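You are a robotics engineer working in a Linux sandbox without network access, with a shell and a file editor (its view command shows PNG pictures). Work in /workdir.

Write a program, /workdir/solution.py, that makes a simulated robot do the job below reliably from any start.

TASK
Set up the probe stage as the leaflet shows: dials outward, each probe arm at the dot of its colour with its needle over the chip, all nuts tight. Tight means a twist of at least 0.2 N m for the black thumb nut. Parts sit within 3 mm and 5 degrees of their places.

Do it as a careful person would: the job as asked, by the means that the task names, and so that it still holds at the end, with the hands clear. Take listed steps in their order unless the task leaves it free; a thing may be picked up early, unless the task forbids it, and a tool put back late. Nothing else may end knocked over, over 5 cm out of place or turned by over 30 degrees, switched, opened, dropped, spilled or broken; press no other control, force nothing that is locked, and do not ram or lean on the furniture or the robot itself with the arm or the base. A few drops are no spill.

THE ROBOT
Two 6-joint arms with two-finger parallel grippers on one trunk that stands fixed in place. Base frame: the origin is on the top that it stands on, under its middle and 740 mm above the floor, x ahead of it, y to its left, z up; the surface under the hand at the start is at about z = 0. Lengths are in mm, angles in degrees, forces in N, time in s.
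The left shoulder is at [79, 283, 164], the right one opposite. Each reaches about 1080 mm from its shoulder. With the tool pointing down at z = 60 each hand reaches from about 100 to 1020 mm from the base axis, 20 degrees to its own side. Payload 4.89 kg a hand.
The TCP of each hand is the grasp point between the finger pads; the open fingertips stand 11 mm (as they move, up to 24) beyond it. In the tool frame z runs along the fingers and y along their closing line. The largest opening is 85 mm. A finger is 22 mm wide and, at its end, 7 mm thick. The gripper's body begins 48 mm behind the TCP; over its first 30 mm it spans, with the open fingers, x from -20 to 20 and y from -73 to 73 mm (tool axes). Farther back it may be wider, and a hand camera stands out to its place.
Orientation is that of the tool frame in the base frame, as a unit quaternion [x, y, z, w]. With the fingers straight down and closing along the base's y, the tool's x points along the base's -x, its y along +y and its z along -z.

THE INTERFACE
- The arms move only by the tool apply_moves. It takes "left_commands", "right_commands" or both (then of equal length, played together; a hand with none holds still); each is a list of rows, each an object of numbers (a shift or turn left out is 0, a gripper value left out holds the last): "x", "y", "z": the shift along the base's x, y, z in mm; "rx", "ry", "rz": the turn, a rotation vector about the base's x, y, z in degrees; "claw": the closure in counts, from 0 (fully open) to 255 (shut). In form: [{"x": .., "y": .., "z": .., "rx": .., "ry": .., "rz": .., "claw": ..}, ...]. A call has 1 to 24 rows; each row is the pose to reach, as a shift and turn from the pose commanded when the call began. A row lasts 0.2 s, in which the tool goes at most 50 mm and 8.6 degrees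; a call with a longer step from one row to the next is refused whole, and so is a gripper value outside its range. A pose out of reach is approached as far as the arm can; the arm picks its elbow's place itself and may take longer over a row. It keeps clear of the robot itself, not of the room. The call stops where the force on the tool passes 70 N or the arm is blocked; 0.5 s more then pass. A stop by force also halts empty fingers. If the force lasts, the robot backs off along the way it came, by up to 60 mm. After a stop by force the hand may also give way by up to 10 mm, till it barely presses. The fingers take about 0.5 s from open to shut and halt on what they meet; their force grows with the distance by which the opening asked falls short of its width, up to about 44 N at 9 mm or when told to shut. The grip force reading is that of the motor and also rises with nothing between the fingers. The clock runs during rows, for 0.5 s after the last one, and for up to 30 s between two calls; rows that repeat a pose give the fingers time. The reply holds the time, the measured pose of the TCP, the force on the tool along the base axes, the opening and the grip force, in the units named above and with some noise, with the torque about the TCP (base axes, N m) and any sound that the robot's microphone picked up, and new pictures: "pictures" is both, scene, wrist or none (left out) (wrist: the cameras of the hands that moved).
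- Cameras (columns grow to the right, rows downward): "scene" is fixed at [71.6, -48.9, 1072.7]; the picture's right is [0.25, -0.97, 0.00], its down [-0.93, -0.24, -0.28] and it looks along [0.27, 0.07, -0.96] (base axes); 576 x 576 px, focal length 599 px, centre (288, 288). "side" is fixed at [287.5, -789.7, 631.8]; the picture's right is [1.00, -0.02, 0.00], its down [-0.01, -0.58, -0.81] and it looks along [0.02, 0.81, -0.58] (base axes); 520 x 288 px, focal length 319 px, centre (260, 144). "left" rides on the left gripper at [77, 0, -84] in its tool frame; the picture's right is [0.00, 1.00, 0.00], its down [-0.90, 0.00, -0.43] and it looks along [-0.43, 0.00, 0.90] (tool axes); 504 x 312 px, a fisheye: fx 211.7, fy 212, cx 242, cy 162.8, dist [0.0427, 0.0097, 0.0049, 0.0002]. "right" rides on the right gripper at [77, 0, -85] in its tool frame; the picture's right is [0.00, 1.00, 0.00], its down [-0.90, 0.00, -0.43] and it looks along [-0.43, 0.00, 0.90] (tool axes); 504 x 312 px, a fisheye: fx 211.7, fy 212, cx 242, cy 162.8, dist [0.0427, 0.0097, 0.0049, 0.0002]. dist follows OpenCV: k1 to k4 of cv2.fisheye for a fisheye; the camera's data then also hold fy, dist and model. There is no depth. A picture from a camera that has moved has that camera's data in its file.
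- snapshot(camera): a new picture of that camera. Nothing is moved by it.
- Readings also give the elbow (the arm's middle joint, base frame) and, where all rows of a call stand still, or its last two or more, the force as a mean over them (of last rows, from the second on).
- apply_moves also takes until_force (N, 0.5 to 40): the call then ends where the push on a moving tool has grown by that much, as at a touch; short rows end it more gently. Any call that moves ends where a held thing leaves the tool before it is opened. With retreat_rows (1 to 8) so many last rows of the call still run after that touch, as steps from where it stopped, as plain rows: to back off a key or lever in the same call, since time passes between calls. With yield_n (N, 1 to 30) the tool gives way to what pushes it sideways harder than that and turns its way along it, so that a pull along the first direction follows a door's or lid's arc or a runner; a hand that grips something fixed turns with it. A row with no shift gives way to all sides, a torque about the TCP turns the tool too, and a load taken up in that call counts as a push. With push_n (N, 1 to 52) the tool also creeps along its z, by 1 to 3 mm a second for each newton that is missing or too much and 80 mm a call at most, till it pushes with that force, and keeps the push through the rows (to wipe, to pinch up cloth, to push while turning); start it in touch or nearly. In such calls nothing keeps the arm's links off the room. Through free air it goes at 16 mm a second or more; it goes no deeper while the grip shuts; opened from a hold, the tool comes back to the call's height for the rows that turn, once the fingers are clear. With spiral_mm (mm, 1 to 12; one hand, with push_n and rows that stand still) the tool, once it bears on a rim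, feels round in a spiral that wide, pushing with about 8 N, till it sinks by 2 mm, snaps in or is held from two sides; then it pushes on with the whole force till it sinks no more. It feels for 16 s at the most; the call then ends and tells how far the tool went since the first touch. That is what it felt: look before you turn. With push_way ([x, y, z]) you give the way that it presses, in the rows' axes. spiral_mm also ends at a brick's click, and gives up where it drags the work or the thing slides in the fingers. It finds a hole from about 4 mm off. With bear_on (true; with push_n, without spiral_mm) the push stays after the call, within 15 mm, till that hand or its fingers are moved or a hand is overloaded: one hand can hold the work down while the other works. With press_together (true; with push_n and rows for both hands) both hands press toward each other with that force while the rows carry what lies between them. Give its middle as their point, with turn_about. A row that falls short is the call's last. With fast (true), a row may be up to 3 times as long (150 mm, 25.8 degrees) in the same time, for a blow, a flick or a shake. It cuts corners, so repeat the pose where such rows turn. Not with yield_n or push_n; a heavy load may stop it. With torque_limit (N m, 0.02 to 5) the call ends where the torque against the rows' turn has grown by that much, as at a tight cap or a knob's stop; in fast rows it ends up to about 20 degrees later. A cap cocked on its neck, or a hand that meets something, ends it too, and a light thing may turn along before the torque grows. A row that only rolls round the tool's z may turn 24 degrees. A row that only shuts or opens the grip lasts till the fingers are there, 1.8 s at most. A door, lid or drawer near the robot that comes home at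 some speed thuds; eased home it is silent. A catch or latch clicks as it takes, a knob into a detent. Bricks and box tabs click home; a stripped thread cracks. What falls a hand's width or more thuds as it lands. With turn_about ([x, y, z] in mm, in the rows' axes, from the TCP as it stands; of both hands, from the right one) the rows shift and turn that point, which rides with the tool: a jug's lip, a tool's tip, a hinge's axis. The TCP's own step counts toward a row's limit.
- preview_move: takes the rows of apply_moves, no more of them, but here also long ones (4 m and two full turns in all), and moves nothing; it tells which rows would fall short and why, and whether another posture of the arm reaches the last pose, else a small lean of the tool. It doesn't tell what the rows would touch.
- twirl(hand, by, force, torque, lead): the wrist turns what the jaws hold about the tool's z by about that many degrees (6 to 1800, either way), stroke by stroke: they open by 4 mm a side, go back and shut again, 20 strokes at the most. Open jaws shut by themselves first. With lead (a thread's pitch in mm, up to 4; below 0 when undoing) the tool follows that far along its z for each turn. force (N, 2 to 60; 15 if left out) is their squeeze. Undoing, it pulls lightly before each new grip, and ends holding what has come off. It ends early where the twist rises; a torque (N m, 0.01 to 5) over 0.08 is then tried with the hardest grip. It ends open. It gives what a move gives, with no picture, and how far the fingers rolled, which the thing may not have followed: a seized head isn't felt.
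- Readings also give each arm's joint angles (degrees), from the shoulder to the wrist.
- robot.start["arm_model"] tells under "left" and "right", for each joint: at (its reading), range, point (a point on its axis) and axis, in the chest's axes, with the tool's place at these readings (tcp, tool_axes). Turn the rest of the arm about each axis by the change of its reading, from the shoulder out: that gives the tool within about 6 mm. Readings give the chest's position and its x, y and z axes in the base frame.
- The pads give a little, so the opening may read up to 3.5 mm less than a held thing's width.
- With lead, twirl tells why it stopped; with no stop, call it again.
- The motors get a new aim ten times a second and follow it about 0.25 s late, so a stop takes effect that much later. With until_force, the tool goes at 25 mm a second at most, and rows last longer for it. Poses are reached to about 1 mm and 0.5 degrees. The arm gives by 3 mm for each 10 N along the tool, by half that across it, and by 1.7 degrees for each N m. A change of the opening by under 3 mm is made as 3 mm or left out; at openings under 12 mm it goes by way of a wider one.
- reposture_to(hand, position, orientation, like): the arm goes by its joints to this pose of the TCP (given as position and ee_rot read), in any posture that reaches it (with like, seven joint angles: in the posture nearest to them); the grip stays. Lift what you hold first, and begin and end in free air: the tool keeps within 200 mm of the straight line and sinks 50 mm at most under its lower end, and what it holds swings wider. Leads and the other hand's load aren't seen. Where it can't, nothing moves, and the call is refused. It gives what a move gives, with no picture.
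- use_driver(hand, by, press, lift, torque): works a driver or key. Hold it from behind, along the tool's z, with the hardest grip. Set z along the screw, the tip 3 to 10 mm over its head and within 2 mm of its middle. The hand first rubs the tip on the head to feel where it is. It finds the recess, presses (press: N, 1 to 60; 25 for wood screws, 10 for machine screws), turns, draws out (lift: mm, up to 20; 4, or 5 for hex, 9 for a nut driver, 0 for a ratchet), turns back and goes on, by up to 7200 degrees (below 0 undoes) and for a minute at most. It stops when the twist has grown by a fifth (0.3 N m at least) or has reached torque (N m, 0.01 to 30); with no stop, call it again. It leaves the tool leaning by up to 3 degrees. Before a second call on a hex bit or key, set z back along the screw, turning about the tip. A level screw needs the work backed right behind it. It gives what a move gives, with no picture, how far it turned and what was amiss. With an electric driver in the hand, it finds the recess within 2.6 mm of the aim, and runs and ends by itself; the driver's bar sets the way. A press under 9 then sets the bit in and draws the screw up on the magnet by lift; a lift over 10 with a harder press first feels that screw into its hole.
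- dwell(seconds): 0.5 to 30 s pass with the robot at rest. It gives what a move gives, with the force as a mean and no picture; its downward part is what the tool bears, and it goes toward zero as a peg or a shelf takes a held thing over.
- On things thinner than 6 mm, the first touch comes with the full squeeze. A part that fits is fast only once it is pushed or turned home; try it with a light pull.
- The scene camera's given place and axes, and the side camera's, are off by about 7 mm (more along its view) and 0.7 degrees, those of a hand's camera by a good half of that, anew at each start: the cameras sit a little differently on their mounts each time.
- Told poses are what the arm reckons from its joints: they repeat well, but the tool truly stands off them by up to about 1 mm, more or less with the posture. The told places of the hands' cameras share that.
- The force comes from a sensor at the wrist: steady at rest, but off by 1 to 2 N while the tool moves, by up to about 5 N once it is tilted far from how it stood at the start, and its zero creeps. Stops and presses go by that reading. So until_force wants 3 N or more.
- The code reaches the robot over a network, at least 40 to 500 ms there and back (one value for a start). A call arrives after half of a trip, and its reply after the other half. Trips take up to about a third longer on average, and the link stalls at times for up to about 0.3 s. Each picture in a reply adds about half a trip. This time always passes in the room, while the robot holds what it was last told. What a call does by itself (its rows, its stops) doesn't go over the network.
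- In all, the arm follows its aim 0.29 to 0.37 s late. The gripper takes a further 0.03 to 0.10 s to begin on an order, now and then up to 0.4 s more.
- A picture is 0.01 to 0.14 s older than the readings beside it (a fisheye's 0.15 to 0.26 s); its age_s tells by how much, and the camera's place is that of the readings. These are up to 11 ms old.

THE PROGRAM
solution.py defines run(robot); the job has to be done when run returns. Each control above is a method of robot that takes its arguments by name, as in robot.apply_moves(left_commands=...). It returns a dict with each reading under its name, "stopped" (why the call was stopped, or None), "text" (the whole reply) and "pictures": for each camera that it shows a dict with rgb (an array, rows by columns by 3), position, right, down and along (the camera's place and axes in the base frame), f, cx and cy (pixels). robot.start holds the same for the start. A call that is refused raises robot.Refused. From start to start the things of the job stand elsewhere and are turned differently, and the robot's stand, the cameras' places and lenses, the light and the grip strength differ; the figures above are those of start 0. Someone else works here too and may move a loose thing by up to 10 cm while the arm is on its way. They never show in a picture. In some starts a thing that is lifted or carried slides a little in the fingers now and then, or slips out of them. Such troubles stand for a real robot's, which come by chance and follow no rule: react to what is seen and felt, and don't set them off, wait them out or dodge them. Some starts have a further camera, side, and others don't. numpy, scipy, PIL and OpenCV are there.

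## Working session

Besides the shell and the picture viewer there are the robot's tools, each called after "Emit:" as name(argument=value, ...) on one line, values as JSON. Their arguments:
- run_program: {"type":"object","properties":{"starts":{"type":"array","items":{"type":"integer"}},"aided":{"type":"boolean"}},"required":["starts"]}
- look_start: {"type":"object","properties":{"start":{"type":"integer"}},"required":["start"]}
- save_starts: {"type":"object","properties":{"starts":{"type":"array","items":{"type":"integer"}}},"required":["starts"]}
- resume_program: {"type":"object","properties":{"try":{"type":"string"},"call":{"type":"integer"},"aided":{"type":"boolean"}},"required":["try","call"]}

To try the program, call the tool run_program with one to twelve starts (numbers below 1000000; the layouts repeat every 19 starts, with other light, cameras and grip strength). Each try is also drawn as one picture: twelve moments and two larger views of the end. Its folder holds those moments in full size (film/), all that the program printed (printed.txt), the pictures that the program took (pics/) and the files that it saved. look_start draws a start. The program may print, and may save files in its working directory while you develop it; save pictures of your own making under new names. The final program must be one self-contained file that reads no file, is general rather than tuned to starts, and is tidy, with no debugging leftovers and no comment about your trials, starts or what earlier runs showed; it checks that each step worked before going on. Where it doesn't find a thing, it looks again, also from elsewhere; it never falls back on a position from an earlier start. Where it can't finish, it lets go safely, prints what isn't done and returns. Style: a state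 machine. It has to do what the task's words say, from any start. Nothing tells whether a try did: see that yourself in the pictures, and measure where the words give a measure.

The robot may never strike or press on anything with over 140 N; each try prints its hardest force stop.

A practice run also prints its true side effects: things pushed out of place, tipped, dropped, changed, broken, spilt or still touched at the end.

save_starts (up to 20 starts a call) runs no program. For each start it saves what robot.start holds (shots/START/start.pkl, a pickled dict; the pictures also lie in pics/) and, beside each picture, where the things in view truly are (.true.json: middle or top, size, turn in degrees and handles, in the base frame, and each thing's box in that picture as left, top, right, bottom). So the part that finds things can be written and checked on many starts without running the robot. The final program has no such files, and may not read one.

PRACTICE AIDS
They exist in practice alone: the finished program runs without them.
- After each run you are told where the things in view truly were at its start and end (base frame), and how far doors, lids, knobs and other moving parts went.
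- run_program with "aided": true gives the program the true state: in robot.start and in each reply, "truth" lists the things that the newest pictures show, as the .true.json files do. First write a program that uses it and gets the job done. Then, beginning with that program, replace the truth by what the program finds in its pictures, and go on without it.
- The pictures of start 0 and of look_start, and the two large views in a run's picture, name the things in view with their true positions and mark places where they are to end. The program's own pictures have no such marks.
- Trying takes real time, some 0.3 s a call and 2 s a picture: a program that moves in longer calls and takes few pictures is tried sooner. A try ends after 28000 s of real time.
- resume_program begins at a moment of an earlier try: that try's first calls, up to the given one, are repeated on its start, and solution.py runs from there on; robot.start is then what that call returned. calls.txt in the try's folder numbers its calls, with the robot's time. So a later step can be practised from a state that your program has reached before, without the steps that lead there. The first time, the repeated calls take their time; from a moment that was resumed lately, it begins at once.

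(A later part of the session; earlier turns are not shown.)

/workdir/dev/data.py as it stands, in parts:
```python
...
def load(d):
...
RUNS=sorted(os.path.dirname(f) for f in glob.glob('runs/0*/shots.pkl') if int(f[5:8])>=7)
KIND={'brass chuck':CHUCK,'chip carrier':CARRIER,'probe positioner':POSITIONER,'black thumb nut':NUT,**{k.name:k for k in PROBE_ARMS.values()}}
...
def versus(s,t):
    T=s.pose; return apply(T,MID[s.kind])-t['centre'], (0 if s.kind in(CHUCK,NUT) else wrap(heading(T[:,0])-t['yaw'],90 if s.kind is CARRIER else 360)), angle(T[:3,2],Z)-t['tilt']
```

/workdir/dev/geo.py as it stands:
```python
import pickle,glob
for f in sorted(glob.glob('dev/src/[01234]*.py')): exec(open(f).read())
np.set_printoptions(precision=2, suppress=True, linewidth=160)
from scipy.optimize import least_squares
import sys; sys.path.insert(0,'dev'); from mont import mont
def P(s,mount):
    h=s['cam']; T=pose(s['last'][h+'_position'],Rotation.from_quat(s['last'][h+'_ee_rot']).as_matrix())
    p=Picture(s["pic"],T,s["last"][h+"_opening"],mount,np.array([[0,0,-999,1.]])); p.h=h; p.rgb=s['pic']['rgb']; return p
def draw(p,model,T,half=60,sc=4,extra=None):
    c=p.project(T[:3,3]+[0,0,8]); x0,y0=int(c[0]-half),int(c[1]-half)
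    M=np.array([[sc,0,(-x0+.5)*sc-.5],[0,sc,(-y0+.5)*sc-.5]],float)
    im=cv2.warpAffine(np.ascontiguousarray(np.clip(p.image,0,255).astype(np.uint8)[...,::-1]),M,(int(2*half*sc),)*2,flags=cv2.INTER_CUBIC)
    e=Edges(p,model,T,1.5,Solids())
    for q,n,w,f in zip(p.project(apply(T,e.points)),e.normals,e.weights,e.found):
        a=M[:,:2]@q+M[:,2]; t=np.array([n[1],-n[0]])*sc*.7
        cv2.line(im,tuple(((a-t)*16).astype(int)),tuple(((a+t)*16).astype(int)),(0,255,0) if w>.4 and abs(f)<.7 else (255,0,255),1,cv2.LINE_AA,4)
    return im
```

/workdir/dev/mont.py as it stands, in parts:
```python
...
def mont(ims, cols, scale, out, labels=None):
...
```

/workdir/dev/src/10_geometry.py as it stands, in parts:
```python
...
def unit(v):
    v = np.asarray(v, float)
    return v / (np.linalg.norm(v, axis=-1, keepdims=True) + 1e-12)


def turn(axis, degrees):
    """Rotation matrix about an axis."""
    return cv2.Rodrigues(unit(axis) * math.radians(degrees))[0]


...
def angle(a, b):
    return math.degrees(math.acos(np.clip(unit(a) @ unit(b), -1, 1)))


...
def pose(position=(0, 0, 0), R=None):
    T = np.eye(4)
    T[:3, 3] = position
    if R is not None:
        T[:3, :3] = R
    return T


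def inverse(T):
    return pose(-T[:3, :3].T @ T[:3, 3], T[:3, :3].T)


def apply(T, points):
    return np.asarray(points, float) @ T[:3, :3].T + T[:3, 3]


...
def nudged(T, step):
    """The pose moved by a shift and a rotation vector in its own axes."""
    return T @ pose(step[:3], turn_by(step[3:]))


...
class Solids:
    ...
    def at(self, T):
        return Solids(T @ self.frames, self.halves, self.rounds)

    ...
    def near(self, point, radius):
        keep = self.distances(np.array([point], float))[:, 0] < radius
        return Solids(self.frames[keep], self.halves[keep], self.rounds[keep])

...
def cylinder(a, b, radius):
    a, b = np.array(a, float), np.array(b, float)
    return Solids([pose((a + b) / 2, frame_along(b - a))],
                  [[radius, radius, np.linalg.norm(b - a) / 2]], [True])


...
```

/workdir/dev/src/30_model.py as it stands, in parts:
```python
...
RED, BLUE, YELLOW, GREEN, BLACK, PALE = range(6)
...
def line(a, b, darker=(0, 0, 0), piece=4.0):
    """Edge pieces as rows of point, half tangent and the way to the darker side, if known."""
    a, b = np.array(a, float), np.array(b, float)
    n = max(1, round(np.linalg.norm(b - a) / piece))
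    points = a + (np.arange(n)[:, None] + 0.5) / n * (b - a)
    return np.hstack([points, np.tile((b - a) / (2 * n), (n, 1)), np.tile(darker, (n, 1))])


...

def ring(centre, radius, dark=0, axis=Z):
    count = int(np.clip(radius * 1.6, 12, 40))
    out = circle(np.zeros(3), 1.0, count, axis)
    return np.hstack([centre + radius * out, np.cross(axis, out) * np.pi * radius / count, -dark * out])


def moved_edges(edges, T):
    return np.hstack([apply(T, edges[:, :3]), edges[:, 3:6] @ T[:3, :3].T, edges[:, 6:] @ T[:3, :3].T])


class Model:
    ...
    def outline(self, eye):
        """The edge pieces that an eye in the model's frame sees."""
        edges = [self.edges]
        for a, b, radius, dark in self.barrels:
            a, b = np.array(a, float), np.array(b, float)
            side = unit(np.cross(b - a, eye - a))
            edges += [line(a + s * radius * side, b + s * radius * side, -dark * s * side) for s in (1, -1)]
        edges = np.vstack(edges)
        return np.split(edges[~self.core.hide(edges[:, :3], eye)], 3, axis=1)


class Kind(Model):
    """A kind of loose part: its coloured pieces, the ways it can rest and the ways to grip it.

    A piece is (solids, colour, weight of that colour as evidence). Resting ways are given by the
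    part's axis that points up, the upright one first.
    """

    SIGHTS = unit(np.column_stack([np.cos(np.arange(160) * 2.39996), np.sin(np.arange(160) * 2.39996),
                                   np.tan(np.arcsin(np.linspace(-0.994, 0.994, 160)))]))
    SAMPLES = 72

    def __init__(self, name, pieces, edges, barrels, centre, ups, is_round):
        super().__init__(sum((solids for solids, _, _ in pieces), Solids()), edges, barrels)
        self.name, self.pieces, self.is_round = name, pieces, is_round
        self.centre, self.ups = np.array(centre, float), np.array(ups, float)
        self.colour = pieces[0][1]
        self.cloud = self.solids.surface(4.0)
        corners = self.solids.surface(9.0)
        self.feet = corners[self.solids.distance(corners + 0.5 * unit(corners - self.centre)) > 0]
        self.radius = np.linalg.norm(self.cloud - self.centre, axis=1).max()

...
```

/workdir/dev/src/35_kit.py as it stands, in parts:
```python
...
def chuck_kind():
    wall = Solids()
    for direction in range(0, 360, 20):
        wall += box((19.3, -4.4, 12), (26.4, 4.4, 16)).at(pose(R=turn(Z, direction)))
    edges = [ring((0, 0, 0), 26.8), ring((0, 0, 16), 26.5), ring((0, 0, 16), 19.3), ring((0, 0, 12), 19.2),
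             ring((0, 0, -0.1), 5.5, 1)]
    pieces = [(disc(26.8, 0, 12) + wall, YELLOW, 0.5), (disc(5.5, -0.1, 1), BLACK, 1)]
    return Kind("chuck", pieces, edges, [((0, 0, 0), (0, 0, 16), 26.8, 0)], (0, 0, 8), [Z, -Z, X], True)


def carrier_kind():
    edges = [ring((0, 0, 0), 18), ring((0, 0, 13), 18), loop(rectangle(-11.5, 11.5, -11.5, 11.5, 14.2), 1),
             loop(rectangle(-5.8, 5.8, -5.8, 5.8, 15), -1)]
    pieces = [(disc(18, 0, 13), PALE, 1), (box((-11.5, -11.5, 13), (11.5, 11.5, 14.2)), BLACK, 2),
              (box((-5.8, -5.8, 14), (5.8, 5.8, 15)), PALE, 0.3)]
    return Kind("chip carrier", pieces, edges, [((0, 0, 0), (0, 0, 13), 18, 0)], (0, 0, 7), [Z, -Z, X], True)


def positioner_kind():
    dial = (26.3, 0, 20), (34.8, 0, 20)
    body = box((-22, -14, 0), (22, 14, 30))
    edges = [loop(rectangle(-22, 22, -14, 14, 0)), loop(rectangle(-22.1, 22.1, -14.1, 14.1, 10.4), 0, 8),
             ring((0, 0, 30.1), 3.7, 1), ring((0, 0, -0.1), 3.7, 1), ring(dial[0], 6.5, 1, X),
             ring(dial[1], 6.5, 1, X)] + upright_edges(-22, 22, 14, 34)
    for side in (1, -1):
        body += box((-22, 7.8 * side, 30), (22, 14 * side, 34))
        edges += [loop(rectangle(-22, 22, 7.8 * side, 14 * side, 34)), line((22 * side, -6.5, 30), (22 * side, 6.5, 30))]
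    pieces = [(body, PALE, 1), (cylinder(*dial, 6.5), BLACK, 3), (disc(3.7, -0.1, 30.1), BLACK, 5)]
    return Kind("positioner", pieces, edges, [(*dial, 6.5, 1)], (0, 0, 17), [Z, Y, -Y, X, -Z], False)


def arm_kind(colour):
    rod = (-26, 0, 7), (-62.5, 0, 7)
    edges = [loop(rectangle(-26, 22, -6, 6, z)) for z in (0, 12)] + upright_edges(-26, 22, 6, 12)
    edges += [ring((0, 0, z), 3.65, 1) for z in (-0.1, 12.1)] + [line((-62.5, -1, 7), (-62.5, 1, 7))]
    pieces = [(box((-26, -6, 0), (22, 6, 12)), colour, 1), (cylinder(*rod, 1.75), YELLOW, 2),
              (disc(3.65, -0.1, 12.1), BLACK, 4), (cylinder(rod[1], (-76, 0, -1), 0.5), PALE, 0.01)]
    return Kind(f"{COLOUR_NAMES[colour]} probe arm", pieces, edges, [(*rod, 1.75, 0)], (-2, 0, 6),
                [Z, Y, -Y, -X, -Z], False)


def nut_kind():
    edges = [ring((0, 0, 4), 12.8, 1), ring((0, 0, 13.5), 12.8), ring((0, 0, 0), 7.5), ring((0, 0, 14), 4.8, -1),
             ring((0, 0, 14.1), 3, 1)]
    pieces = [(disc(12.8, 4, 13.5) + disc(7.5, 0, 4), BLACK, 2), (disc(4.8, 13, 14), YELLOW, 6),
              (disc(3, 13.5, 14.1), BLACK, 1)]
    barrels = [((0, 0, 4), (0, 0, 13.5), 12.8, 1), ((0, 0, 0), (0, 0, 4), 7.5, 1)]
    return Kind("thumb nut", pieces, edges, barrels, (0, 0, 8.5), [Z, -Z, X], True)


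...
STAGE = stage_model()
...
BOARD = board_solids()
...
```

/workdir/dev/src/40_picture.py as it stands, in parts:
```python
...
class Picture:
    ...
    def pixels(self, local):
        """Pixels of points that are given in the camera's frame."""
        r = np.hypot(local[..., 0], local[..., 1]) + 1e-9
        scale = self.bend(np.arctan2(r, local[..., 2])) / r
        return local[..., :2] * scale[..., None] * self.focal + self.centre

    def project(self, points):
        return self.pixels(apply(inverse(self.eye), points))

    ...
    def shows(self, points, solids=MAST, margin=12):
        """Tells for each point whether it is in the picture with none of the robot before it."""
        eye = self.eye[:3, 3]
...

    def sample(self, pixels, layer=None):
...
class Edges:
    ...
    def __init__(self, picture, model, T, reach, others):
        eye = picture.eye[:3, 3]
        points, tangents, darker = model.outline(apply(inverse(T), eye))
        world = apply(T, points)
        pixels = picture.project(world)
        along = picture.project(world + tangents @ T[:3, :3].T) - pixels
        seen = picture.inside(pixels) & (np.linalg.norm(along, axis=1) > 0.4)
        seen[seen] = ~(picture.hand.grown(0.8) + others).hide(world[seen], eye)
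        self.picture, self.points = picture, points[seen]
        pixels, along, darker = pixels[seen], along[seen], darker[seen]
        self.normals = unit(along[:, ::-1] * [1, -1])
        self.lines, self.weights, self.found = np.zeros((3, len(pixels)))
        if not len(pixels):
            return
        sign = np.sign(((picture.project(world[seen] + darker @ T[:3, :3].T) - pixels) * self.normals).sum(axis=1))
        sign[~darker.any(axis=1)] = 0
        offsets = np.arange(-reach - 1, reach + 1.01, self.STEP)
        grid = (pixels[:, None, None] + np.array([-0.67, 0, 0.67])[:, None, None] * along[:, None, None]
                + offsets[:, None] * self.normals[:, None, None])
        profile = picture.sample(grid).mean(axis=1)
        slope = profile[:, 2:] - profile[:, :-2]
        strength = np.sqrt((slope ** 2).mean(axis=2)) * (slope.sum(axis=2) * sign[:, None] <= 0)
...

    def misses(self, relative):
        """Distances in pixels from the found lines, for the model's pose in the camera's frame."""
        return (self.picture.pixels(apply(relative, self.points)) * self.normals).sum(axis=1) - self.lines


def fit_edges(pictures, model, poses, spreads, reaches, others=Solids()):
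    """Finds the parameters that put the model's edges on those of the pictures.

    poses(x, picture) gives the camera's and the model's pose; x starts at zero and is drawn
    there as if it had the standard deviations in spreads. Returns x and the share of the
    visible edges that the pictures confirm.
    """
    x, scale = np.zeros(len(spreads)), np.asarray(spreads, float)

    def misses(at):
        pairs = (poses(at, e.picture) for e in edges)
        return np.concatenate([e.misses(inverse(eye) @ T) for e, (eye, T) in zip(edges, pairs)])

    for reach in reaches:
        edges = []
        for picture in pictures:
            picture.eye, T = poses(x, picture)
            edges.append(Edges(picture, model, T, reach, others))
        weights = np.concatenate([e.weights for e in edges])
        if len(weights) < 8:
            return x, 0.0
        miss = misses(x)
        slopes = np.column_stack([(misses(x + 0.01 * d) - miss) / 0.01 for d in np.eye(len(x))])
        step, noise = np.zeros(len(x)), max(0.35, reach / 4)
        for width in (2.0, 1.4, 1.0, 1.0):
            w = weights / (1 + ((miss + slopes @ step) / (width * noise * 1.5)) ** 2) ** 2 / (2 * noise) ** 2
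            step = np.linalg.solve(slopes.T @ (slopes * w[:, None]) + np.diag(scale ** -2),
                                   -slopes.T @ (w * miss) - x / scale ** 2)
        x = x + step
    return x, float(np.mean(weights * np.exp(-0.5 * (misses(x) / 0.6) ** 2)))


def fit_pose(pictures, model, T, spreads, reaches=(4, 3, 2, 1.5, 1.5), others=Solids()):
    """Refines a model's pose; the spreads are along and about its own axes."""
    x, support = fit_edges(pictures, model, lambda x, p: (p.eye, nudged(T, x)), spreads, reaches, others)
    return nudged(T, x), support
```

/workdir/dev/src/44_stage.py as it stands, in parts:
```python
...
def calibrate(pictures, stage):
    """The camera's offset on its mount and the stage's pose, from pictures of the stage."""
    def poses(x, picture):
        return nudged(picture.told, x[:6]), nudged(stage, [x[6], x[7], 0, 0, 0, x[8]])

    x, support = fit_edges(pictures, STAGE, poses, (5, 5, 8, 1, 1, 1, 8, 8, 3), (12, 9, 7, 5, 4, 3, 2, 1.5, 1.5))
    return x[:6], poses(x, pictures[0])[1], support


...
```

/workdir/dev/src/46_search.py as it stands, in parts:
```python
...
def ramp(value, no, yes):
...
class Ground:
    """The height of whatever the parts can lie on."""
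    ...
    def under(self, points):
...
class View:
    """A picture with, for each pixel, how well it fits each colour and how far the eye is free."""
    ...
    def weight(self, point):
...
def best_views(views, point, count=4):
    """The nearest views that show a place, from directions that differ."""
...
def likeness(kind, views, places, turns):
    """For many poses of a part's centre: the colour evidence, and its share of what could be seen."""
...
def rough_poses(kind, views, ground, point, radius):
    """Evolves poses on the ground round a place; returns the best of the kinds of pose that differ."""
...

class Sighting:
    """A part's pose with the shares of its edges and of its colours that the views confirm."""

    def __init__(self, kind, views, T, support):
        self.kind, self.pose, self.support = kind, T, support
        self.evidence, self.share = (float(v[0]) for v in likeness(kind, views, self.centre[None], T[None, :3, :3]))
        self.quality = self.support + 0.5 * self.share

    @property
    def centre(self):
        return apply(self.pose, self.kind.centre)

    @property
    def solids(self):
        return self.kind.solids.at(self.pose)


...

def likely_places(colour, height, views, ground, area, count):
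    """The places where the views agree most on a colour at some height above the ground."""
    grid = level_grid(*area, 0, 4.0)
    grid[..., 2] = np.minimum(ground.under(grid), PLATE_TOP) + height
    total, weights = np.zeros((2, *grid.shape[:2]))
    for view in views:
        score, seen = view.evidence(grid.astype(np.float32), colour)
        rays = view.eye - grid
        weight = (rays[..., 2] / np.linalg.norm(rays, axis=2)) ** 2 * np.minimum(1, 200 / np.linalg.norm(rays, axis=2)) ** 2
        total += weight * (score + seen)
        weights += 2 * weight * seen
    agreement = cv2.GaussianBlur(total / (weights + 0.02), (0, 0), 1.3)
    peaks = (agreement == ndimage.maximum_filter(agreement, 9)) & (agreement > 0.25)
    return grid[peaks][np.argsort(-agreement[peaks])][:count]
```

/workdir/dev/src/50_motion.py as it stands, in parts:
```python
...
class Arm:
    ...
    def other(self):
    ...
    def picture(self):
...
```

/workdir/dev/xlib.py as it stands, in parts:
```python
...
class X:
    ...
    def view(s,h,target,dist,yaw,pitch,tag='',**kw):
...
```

View /workdir/v/a.png

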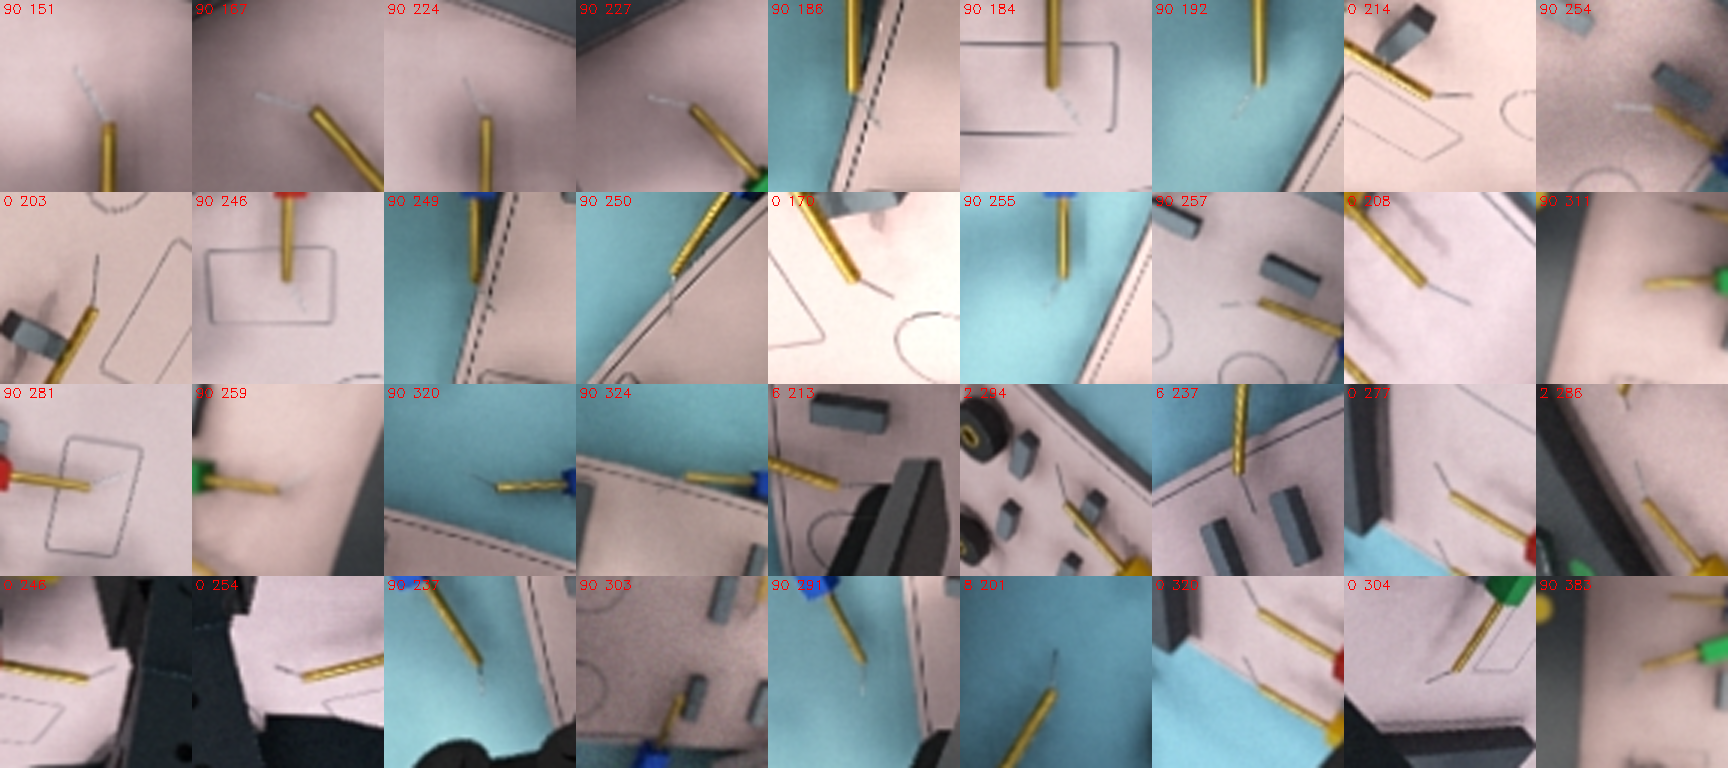

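```bash
cd /workdir; python - <<'E'
import re
def sub(f,a,b,n=1):
    s=open(f).read(); assert a in s,(f,a); open(f,'w').write(s.replace(a,b,n))
m='dev/src/30_model.py'
sub(m,'''    """Edge pieces as rows of point, half tangent and the way to the darker side, if known."""''',
'''    """Edge pieces as rows of point, half tangent, the way to the darker side if known, and weight."""''')
sub(m,"np.tile(darker, (n, 1))])","np.tile(darker, (n, 1)), np.ones((n, 1))])")
sub(m,"def ring(centre, radius, dark=0, axis=Z):","def ring(centre, radius, dark=0, axis=Z, weight=1.0):")
sub(m,"np.pi * radius / count, -dark * out])","np.pi * radius / count, -dark * out,\n                      np.full((count, 1), weight)])")
sub(m,"edges[:, 6:] @ T[:3, :3].T])","edges[:, 6:9] @ T[:3, :3].T,\n                      edges[:, 9:]])")
sub(m,"edges[:, :3], eye)], 3, axis=1)","edges[:, :3], eye)], (3, 6, 9), axis=1)")
sub(m,'''    part's axis that points up, the upright one first.
''','''    part's axis that points up, the upright one first. Twins are the poses that look much alike.
''')
sub(m,"centre, ups, is_round):","centre, ups, is_round, twins, needle=None):")
sub(m,"        self.colour = pieces[0][1]\n","""        self.colour, self.needle = pieces[0][1], needle
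        self.twins = [pose(self.centre - R @ self.centre, R) for R in twins]
""")
k='dev/src/35_kit.py'
sub(k,"(0, 0, 8), [Z, -Z, X], True)","(0, 0, 8), [Z, -Z, X], True,\n                [turn(X, 180)])")
sub(k,"(0, 0, 7), [Z, -Z, X], True)","(0, 0, 7), [Z, -Z, X], True,\n                [turn(X, 180), turn(Z, 45)])")
sub(k,"[Z, Y, -Y, X, -Z], False)","[Z, Y, -Y, X, -Z], False,\n                [turn(axis, 180) for axis in (X, Y, Z)] + [turn(X, 90), turn(X, -90)])")
sub(k,"[Z, Y, -Y, -X, -Z], False)","[Z, Y, -Y, -X, -Z], False, [turn(X, roll) for roll in (90, 180, 270)], needle)")
sub(k,"(0, 0, 8.5), [Z, -Z, X], True)","(0, 0, 8.5), [Z, -Z, X], True, [turn(X, 180)])")
sub(k,"    rod = (-26, 0, 7), (-62.5, 0, 7)\n","    rod, needle = ((-26, 0, 7), (-62.5, 0, 7)), np.array([(-62.5, 0, 7), (-76, 0, -2.5)])\n")
sub(k,"cylinder(rod[1], (-76, 0, -1), 0.5)","cylinder(*needle, 0.5)")
sub(k,"ring((0, 0, z), 3.65, 1) for","ring((0, 0, z), 3.65, 1, weight=3) for")
sub(k,"ring((0, 0, 30.1), 3.7, 1), ring((0, 0, -0.1), 3.7, 1), ring(dial[0], 6.5, 1, X),\n             ring(dial[1], 6.5, 1, X)]","ring(dial[0], 6.5, 1, X, 2), ring(dial[1], 6.5, 1, X, 2)]\n    edges += [ring((0, 0, z), 3.7, 1, weight=3) for z in (-0.1, 30.1)]")
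p='dev/src/40_picture.py'
sub(p,"points, tangents, darker = model","points, tangents, darker, telling = model")
sub(p,"""        self.lines, self.weights, self.found = np.zeros((3, len(pixels)))
""","""        self.lines, self.weights, self.found = np.zeros((3, len(pixels)))
        self.lengths = self.own_lengths(pixels, along) * telling[seen, 0]
""")
sub(p,"    def misses(self, relative):",'''    def own_lengths(self, pixels, along):
        """The pieces' lengths in pixels, shared out where several fall on the same line."""
        lengths = 2 * np.linalg.norm(along, axis=1)
        apart = pixels[None] - pixels[:, None]
        across, ahead = (np.abs(np.einsum("ijk,ik->ij", apart, way)) for way in (self.normals, unit(along)))
        overlap = np.clip(((lengths[None] + lengths[:, None]) / 2 - ahead) / lengths[:, None], 0, 1)
        overlap *= np.clip(2 - across, 0, 1) * (np.abs(self.normals @ self.normals.T) > 0.9)
        return lengths / overlap.sum(axis=1)

    def misses(self, relative):''')
sub(p,'''    there as if it had the standard deviations in spreads. Returns x and the share of the
    visible edges that the pictures confirm.''','''    there as if it had the standard deviations in spreads. Returns x, the share of the visible
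    edges that the pictures confirm, and their length in pixels.''')
sub(p,"            return x, 0.0\n","            return x, 0.0, 0.0\n")
sub(p,"    return x, float(np.mean(weights * np.exp(-0.5 * (misses(x) / 0.6) ** 2)))","""    lengths = np.concatenate([e.lengths for e in edges])
    return x, float(np.average(weights * np.exp(-0.5 * (misses(x) / 0.6) ** 2), weights=lengths)), lengths.sum()""")
sub(p,"    x, support = fit_edges(pictures, model, lambda","    x, support, _ = fit_edges(pictures, model, lambda")
sub('dev/src/44_stage.py',"    x, support = fit_edges(pictures, STAGE, poses, (5, 5, 8, 1, 1, 1, 8, 8, 3), (12, 9, 7, 5, 4, 3, 2, 1.5, 1.5))","    x, support, _ = fit_edges(pictures, STAGE, poses, (5, 5, 8, 1, 1, 1, 8, 8, 3), (12, 9, 7, 5, 4, 3, 2, 1.5, 1.5))")
E
grep -n "edges = \[loop(rectangle(-22" -A4 dev/src/35_kit.py
```

```text
78:    edges = [loop(rectangle(-22, 22, -14, 14, 0)), loop(rectangle(-22.1, 22.1, -14.1, 14.1, 10.4), 0, 8),
79-             ring(dial[0], 6.5, 1, X, 2), ring(dial[1], 6.5, 1, X, 2)]
80-    edges += [ring((0, 0, z), 3.7, 1, weight=3) for z in (-0.1, 30.1)] + upright_edges(-22, 22, 14, 34)
81-    for side in (1, -1):
82-        body += box((-22, 7.8 * side, 30), (22, 14 * side, 34))
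```

```bash
cd /workdir; python - <<'E'
f='dev/src/46_search.py'
s=open(f).read()
a=s.index('class Sighting:'); b=s.index('def likely_places')
new='''def needle_evidence(picture, ends):
    """The length in pixels of the thin line that a picture shows between these ends."""
    a, b = picture.project(ends)
    length = np.linalg.norm(b - a)
    if length < 6 or not picture.shows(ends, margin=6).all():
        return 0.0
    across = unit(b - a)[::-1] * [1, -1]
    shares, offsets, slants = np.meshgrid(np.linspace(0.25, 0.95, 12), np.arange(-1, 1.1, 0.5), np.arange(-1.5, 1.6, 0.75))
    points = a + shares[..., None] * (b - a) + (offsets + slants * shares)[..., None] * across
    middle = picture.sample(points)
    left, right = (picture.sample(points + side * across) - middle for side in (2, -2))
    ridge = np.linalg.norm(np.median(np.clip(left, np.minimum(right, 0), np.maximum(right, 0)), axis=1), axis=-1)
    return length * float(ramp(ridge.max(), 1.5, 6))


class Sighting:
    """A part's pose, how well the views confirm it, and its lead over other readings of them."""

    def __init__(self, kind, T, support=1.0, share=1.0, merit=0.0):
        self.kind, self.pose, self.support, self.share, self.merit = kind, T, support, share, merit
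        self.quality, self.lead = support + 0.5 * share, np.inf

    @property
    def centre(self):
        return apply(self.pose, self.kind.centre)

    @property
    def solids(self):
        return self.kind.solids.at(self.pose)

    def resembles(self, other):
        axes = [2] if self.kind.is_round else [0, 2]
        return (np.linalg.norm(self.centre - other.centre) < 8
                and all(angle(self.pose[:3, i], other.pose[:3, i]) < 30 for i in axes))


class Search:
    """The search for one part in a few views."""

    LOOSE, SNUG = (3, 3, 3, 8, 8, 10), (1.5, 1.5, 1.5, 5, 5, 5)

    def __init__(self, kind, views, ground, others):
        self.kind, self.views, self.ground, self.others = kind, views, ground, others

    def gap(self, T):
        """How far the part would float above the ground."""
        feet = apply(T, self.kind.feet)
        return float((feet[:, 2] - self.ground.under(feet)).min())

    def sharpen(self, T, spreads, reaches=(4, 3, 2, 1.5, 1.5)):
        """Fits the edges; the spreads are along and about the base frame's axes, at the part's centre."""
        kind, pictures = self.kind, [view.picture for view in self.views]
        middle = pose(apply(T, kind.centre))
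        relative = inverse(middle) @ T
        x, support, length = fit_edges(pictures, kind, lambda x, p: (p.eye, nudged(middle, x) @ relative),
                                       spreads, reaches, self.others.near(middle[:3, 3], 120))
        T, centre = nudged(middle, x) @ relative, middle[:3, 3] + x[:3]
        evidence, share = (float(v[0]) for v in likeness(kind, self.views, centre[None], T[None, :3, :3]))
        scale = sum(p.focal[0] / np.linalg.norm(p.eye[:3, 3] - centre) for p in pictures)
        merit = (support - 0.35) * length + 60 * scale * evidence + 10 * (T[2, 2] > 0.8)
        merit -= 3 * np.clip(abs(self.gap(T)) - 3, 0, 6)
        if kind.needle is not None:
            merit += 2 * sum(needle_evidence(p, apply(T, kind.needle)) for p in pictures)
        return Sighting(kind, T, support, share, merit)

    def level_off(self, sighting):
        """Lays a part flat on the ground where that fits the pictures about as well."""
        kind, T = self.kind, sighting.pose
        ups = kind.ups @ T[:3, :3].T
        if kind.is_round:
            ups[-1] = unit(Z - T[2, 2] * T[:3, 2])
        up = ups[ups[:, 2].argmax()]
        if angle(up, Z) > (9 if kind.is_round else 5):
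            return sighting
        R = turn(np.cross(up, Z), angle(up, Z)) @ T[:3, :3]
        T = pose(sighting.centre - R @ kind.centre, R)
        flat = self.sharpen(T, (2, 2, 2, 0.1, 0.1, 4), (2, 1.5, 1.5))
        return flat if flat.support > sighting.support - 0.03 else sighting

    def among_twins(self, sightings):
        """The best of the sightings and of its twins, with its lead over those that differ from it."""
        best = max(sightings, key=lambda s: s.merit)
        sightings = sightings + [self.sharpen(best.pose @ twin, self.SNUG, (3, 2, 1.5, 1.5)) for twin in self.kind.twins]
        best = max(sightings, key=lambda s: s.merit)
        lead = best.merit - max((s.merit for s in sightings if not s.resembles(best)), default=0.0)
        best = self.level_off(best)
        best.lead = lead
        return best

    def around(self, point, radius, hints=()):
        """The best sighting round a place, or None; the hints are poses worth trying."""
        guesses = rough_poses(self.kind, self.views, self.ground, point, radius) if self.views else [(0, None)]
        poses = [T for score, T in guesses[:4] if score > max(0.03, 0.6 * guesses[0][0])] + list(hints)
        return self.among_twins([self.sharpen(T, self.LOOSE) for T in poses]) if poses and self.views else None


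'''
open(f,'w').write(s[:a]+new+s[b:])
E
cat > dev/t12.py <<'E'
exec(open('dev/data.py').read())
ims=[];lab=[]
for d in RUNS:
    ps,st=load(d); G=Ground((BOARD+STAGE.solids).at(st)); others=STAGE.core.at(st)
    SV=[View(q,st) for q in ps if q.tag in('cal','survey','first')] if len(sys.argv)>1 else []
    for k,p in enumerate(ps):
        if not p.tag.startswith('lo '): continue
        ts=[t for t in p.truth if t['name']==p.tag[3:]]
        if not ts: continue
        t=min(ts,key=lambda t:np.linalg.norm(p.project(np.array(t['centre']))-[242,130])); kind=KIND[t['name']]
        t0=time.time(); V=[View(q,st) for q in ps[k-1:k+1]]; t1=time.time()
        c=np.array(t['centre'])+(25*turn(Z,t['yaw'])[:,0] if 'arm' in t['name'] else 0)+[5,-6,0]
        s=Search(kind,best_views(V+SV,c),G,others).around(c,18)
        if s is None: print(d[9:],t['name'],'none'); continue
        e,y,tl=versus(s,t)
        print(len(ims),d[9:],t['name'][:12],'t',t['tilt'],'err',e.round(1),'%.1f %.1f'%(y,tl),'sup %.2f share %.2f merit %.0f lead %.0f'%(s.support,s.share,s.merit,s.lead),'%.2f'%(time.time()-t1),'<<<<' if np.abs(e).max()>2.2 or abs(y)>3 or abs(tl)>4 else '')
        ims.append(draw(p,kind,s.pose,60,1.7)); lab.append(len(lab))
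mont(ims,9,1,'v/a.png',lab)
E
sed -i 's/e=Edges(p,model,T,1.5,Solids())/e=Edges(p,model,T,1.5,Solids())/' dev/geo.py; python dev/t12.py 1
```

```text
0 start6 probe positi t 0 err [ 1.7  1.7 -0.4] -0.1 6.1 sup 0.60 share 0.89 merit 466 lead 60 0.73 <<<<
1 start6 red probe ar t 0 err [-0.   0.4 -1.3] 0.1 0.0 sup 0.80 share 0.51 merit 579 lead 33 0.43 
2 start6 yellow probe t 0 err [ 0.4  0.2 -1.5] -0.3 0.0 sup 0.76 share 0.53 merit 540 lead 46 0.49 
3 start6 probe positi t 0 err [ 0.6  0.1 -0.5] -0.7 0.0 sup 0.50 share 0.75 merit 366 lead 181 0.45 
start6 probe positioner none
4 start7 probe positi t 0 err [-0.2 -1.3 -0.1] 0.7 0.0 sup 0.62 share 0.87 merit 547 lead 190 0.45 
5 start7 black thumb  t 38 err [-0.3 -0.5  0.7] 0.0 -0.0 sup 0.58 share 0.80 merit 181 lead 81 0.35 
6 start7 black thumb  t 0 err [ 0.1 -0.6  0.2] 0.0 0.0 sup 0.77 share 0.82 merit 333 lead 105 0.23 
7 start8 probe positi t 90 err [ 1.1 -0.9  0.3] 0.4 -0.0 sup 0.60 share 0.92 merit 450 lead 139 0.45 
8 start8 yellow probe t 6 err [-3.9  1.2  5.1] -0.3 174.0 sup 0.52 share 0.48 merit 363 lead 42 0.29 <<<<
9 start8 red probe ar t 15 err [-0.9 -0.  -2.2] 0.4 2.0 sup 0.62 share 0.69 merit 512 lead 64 0.34 
10 start8 blue probe a t 90 err [-0.9  0.8 -0.4] 0.3 0.0 sup 0.75 share 0.59 merit 466 lead 131 0.43 
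11 start8 green probe  t 0 err [-0.6  0.1 -0.9] 0.6 0.0 sup 0.74 share 0.52 merit 554 lead 14 0.45 
12 start8 brass chuck t 0 err [-0.6 -0.2 -0.9] 0.0 0.0 sup 0.64 share 0.89 merit 502 lead 102 0.70 
13 start8 black thumb  t 53 err [-0.8  0.6 -1.1] 0.0 -4.1 sup 0.73 share 0.81 merit 346 lead 92 0.26 <<<<
14 start8 probe positi t 0 err [-1.2 -0.2 -0.7] 0.4 0.0 sup 0.69 share 0.91 merit 636 lead 231 0.43 
15 start10 chip carrier t 0 err [ 1.2  0.9 -0.5] -0.2 0.0 sup 0.76 share 0.79 merit 579 lead 363 0.27 
16 start10 red probe ar t 90 err [ 0.6  0.6 -0.9] -0.7 -0.0 sup 0.73 share 0.76 merit 491 lead 106 0.26 
17 start10 probe positi t 0 err [ 1.2  0.6 -0.8] -0.3 0.0 sup 0.62 share 0.88 merit 606 lead 265 0.44 
18 start10 blue probe a t 8 err [0.3 0.3 1.8] -0.3 -0.3 sup 0.51 share 0.53 merit 359 lead 95 0.30 
19 start10 green probe  t 15 err [-1.1 -0.1 -1.4] -0.3 -0.1 sup 0.65 share 0.64 merit 524 lead 72 0.35 
20 start10 probe positi t 0 err [-0.6  0.8 -1.5] -0.4 0.0 sup 0.53 share 0.90 merit 404 lead 149 0.36 
21 start10 black thumb  t 48 err [-1.1  1.6 -0.9] 0.0 0.7 sup 0.61 share 0.79 merit 192 lead 72 0.20 
22 start12 black thumb  t 15 err [ 0.6 -0.8 -0.5] 0.0 0.0 sup 0.63 share 0.85 merit 312 lead 139 0.20 
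23 start12 red probe ar t 6 err [-1.1 -0.9 -0.6] 0.4 0.2 sup 0.72 share 0.59 merit 573 lead 36 0.26 
24 start12 probe positi t 0 err [-0.8 -0.7 -0.1] -0.1 0.0 sup 0.69 share 0.94 merit 628 lead 146 0.37 
25 start12 probe positi t 0 err [-0.7  0.  -0.9] 0.4 0.0 sup 0.65 share 0.89 merit 493 lead 177 0.32 
26 start12 probe positi t 0 err [-1.2 -0.7 -1. ] -0.7 0.0 sup 0.68 share 0.94 merit 713 lead 215 0.37 
27 start12 blue probe a t 90 err [-0.5 -0.9  0.1] -0.3 0.9 sup 0.69 share 0.73 merit 419 lead 69 0.27 
28 start12 green probe  t 1 err [ 0.3 -0.8 -1.8] 0.4 -1.0 sup 0.76 share 0.58 merit 602 lead 20 0.27 
29 start18 black thumb  t 16 err [-0.4 -0.2 -0. ] 0.0 -1.2 sup 0.73 share 0.84 merit 374 lead 149 0.19 
30 start18 chip carrier t 0 err [-0.3  0.3  0. ] 0.2 0.0 sup 0.73 share 0.73 merit 550 lead 360 0.17 
31 start18 black thumb  t 14 err [-0.4 -0.1  0.5] 0.0 -0.6 sup 0.65 share 0.87 merit 320 lead 142 0.19 
32 start18 probe positi t 0 err [0.9 0.  0.2] -0.1 0.0 sup 0.65 share 0.93 merit 642 lead 225 0.33 
33 start18 probe positi t 0 err [0.7 0.1 0.1] 0.3 0.0 sup 0.55 share 0.73 merit 434 lead 153 0.35 
34 start2 probe positi t 14 err [-0.   0.6 -1.3] -0.3 -0.6 sup 0.61 share 0.92 merit 486 lead 176 0.34 
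35 start2 probe positi t 0 err [0.3 1.  0.6] 0.5 0.0 sup 0.61 share 0.88 merit 483 lead 211 0.35 
36 start2 probe positi t 0 err [0.1 0.8 0.4] -0.5 0.0 sup 0.51 share 0.89 merit 358 lead 160 0.34 
37 start2 green probe  t 90 err [-0.9  4.7 -5.9] -0.0 0.0 sup 0.55 share 0.50 merit 277 lead 57 0.28 <<<<
38 start3 black thumb  t 0 err [0.8 0.2 0.1] 0.0 0.0 sup 0.77 share 0.83 merit 396 lead 165 0.20 
39 start3 chip carrier t 0 err [ 1.2  0.3 -0.2] -0.1 0.0 sup 0.72 share 0.74 merit 431 lead 292 0.20 
40 start3 red probe ar t 7 err [-0.   0.1 -1.4] -0.7 -0.6 sup 0.70 share 0.57 merit 488 lead 7 0.26 
41 start3 black thumb  t 0 err [0.1 0.  0.3] 0.0 0.0 sup 0.68 share 0.75 merit 317 lead 158 0.23 
42 start3 blue probe a t 6 err [ 0.1 -0.1 -1.5] -0.1 -0.6 sup 0.67 share 0.51 merit 492 lead 33 0.29 
43 start3 probe positi t 0 err [-0.2  1.  -0.6] 0.2 0.0 sup 0.43 share 0.88 merit 241 lead 127 0.41 
44 start3 probe positi t 18 err [-0.6 -0.1 -0.2] 0.8 -11.8 sup 0.40 share 0.71 merit 164 lead 17 0.44 <<<<
```

```bash
cd /workdir; cat > dev/t13.py <<'E'
exec(open('dev/data.py').read())
want=set(map(int,sys.argv[1:])); ims=[];lab=[];n=-1
for d in RUNS:
    ps,st=load(d); G=Ground((BOARD+STAGE.solids).at(st)); others=STAGE.core.at(st); SV=None
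    for k,p in enumerate(ps):
        if not p.tag.startswith('lo '): continue
        ts=[t for t in p.truth if t['name']==p.tag[3:]]
        if not ts: continue
        n+=1
        if n not in want: continue
        SV=SV or [View(q,st) for q in ps if q.tag in('cal','survey','first')]
        t=min(ts,key=lambda t:np.linalg.norm(p.project(np.array(t['centre']))-[242,130])); kind=KIND[t['name']]
        V=[View(q,st) for q in ps[k-1:k+1]]
        c=np.array(t['centre'])+(25*turn(Z,t['yaw'])[:,0] if 'arm' in t['name'] else 0)+[5,-6,0]
        S=Search(kind,best_views(V+SV,c),G,others); s=S.around(c,18)
        print(n,t,[(round(float(a),2),T[:3,3].round(),T[2,:3].round(1)) for a,T in rough_poses(kind,S.views,G,c,18)][:4])
        T=s.pose if s else pose(c)
        for v in (S.views*4)[:4]:
            ims.append(draw(v.picture,kind,T,50,2.2)); lab.append(f'{n} {v.picture.tag[:6]}')
        for v in (S.views*4)[:4]:
            L=v.layers.astype(np.float32); im=np.dstack([L[...,kind.colour],L[...,BLACK],L[...,YELLOW]])*127+127
            u=v.picture.project(T[:3,3]+[0,0,8]).astype(int)
            ims.append(cv2.resize(np.pad(im,((90,90),(90,90),(0,0)))[u[1]+40:u[1]+140,u[0]+40:u[0]+140].astype(np.uint8),(220,220))); lab.append('')
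mont(ims,8,1,'v/a.png',lab)
E
python dev/t13.py 0 4 9 38 45
```

```text
0 {'name': 'probe positioner', 'centre': [306.0, -197.0, 25.0], 'size': [57.0, 28.0, 34.0], 'yaw': -90.0, 'tilt': 0, 'foot_top_z': [8.0, 42.0]} [(0.52, array([ 305., -190.,    9.]), array([-0. ,  0.1,  1. ])), (0.48, array([ 310., -188.,    8.]), array([-0. ,  0.1,  1. ])), (0.47, array([ 287., -187.,   26.]), array([0.1, 1. , 0.1])), (0.41, array([ 323., -186.,   23.]), array([-0.1,  1. ,  0.1]))]
4 {'name': 'probe positioner', 'centre': [94.0, 278.0, 17.0], 'size': [57.0, 28.0, 34.0], 'yaw': 116.0, 'tilt': 0, 'foot_top_z': [0.0, 34.0]} [(-0.08, array([ 97., 276.,  23.]), array([0.9, 0.3, 0.4])), (-0.09, array([ 93., 271.,   8.]), array([-0.2,  0.2,  1. ])), (-0.1, array([111., 267.,  23.]), array([ 1.,  0., -0.])), (-0.1, array([ 98., 274.,  24.]), array([ 1. , -0.1,  0.1]))]
9 {'name': 'yellow probe arm', 'centre': [160.0, -288.0, 10.0], 'size': [98.0, 12.0, 15.0], 'yaw': 173.0, 'tilt': 6, 'foot_top_z': [-3.0, 22.0]} [(0.47, array([ 133., -278.,    9.]), array([-0.1, -1. ,  0.1])), (0.42, array([ 129., -283.,   10.]), array([-0.,  0.,  1.])), (0.27, array([ 138., -292.,    7.]), array([ 0., -1., -0.])), (0.23, array([ 133., -277.,   14.]), array([-1., -0.,  0.]))]
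38 {'name': 'green probe arm', 'centre': [231.0, 190.0, 14.0], 'size': [98.0, 12.0, 15.0], 'yaw': 109.0, 'tilt': 90, 'foot_top_z': [8.0, 20.0]} [(0.28, array([219., 220.,   6.]), array([-0., -0.,  1.])), (0.27, array([220., 216.,  23.]), array([-0.1, -0. , -1. ])), (0.21, array([229., 212.,  21.]), array([-0.3, -0.9, -0. ])), (0.19, array([228., 215.,  16.]), array([-0.,  1.,  0.]))]
45 {'name': 'probe positioner', 'centre': [270.0, 389.0, 21.0], 'size': [57.0, 28.0, 34.0], 'yaw': -11.0, 'tilt': 18, 'foot_top_z': [0.0, 41.0]} [(0.39, array([263., 394.,  35.]), array([ 0.,  0., -1.])), (0.35, array([265., 390.,   4.]), array([ 0.1, -0.1,  1. ])), (0.35, array([259., 374.,  23.]), array([-0.1, -1. , -0. ])), (0.31, array([250., 382.,  24.]), array([-0.1, -1. , -0.1]))]
```

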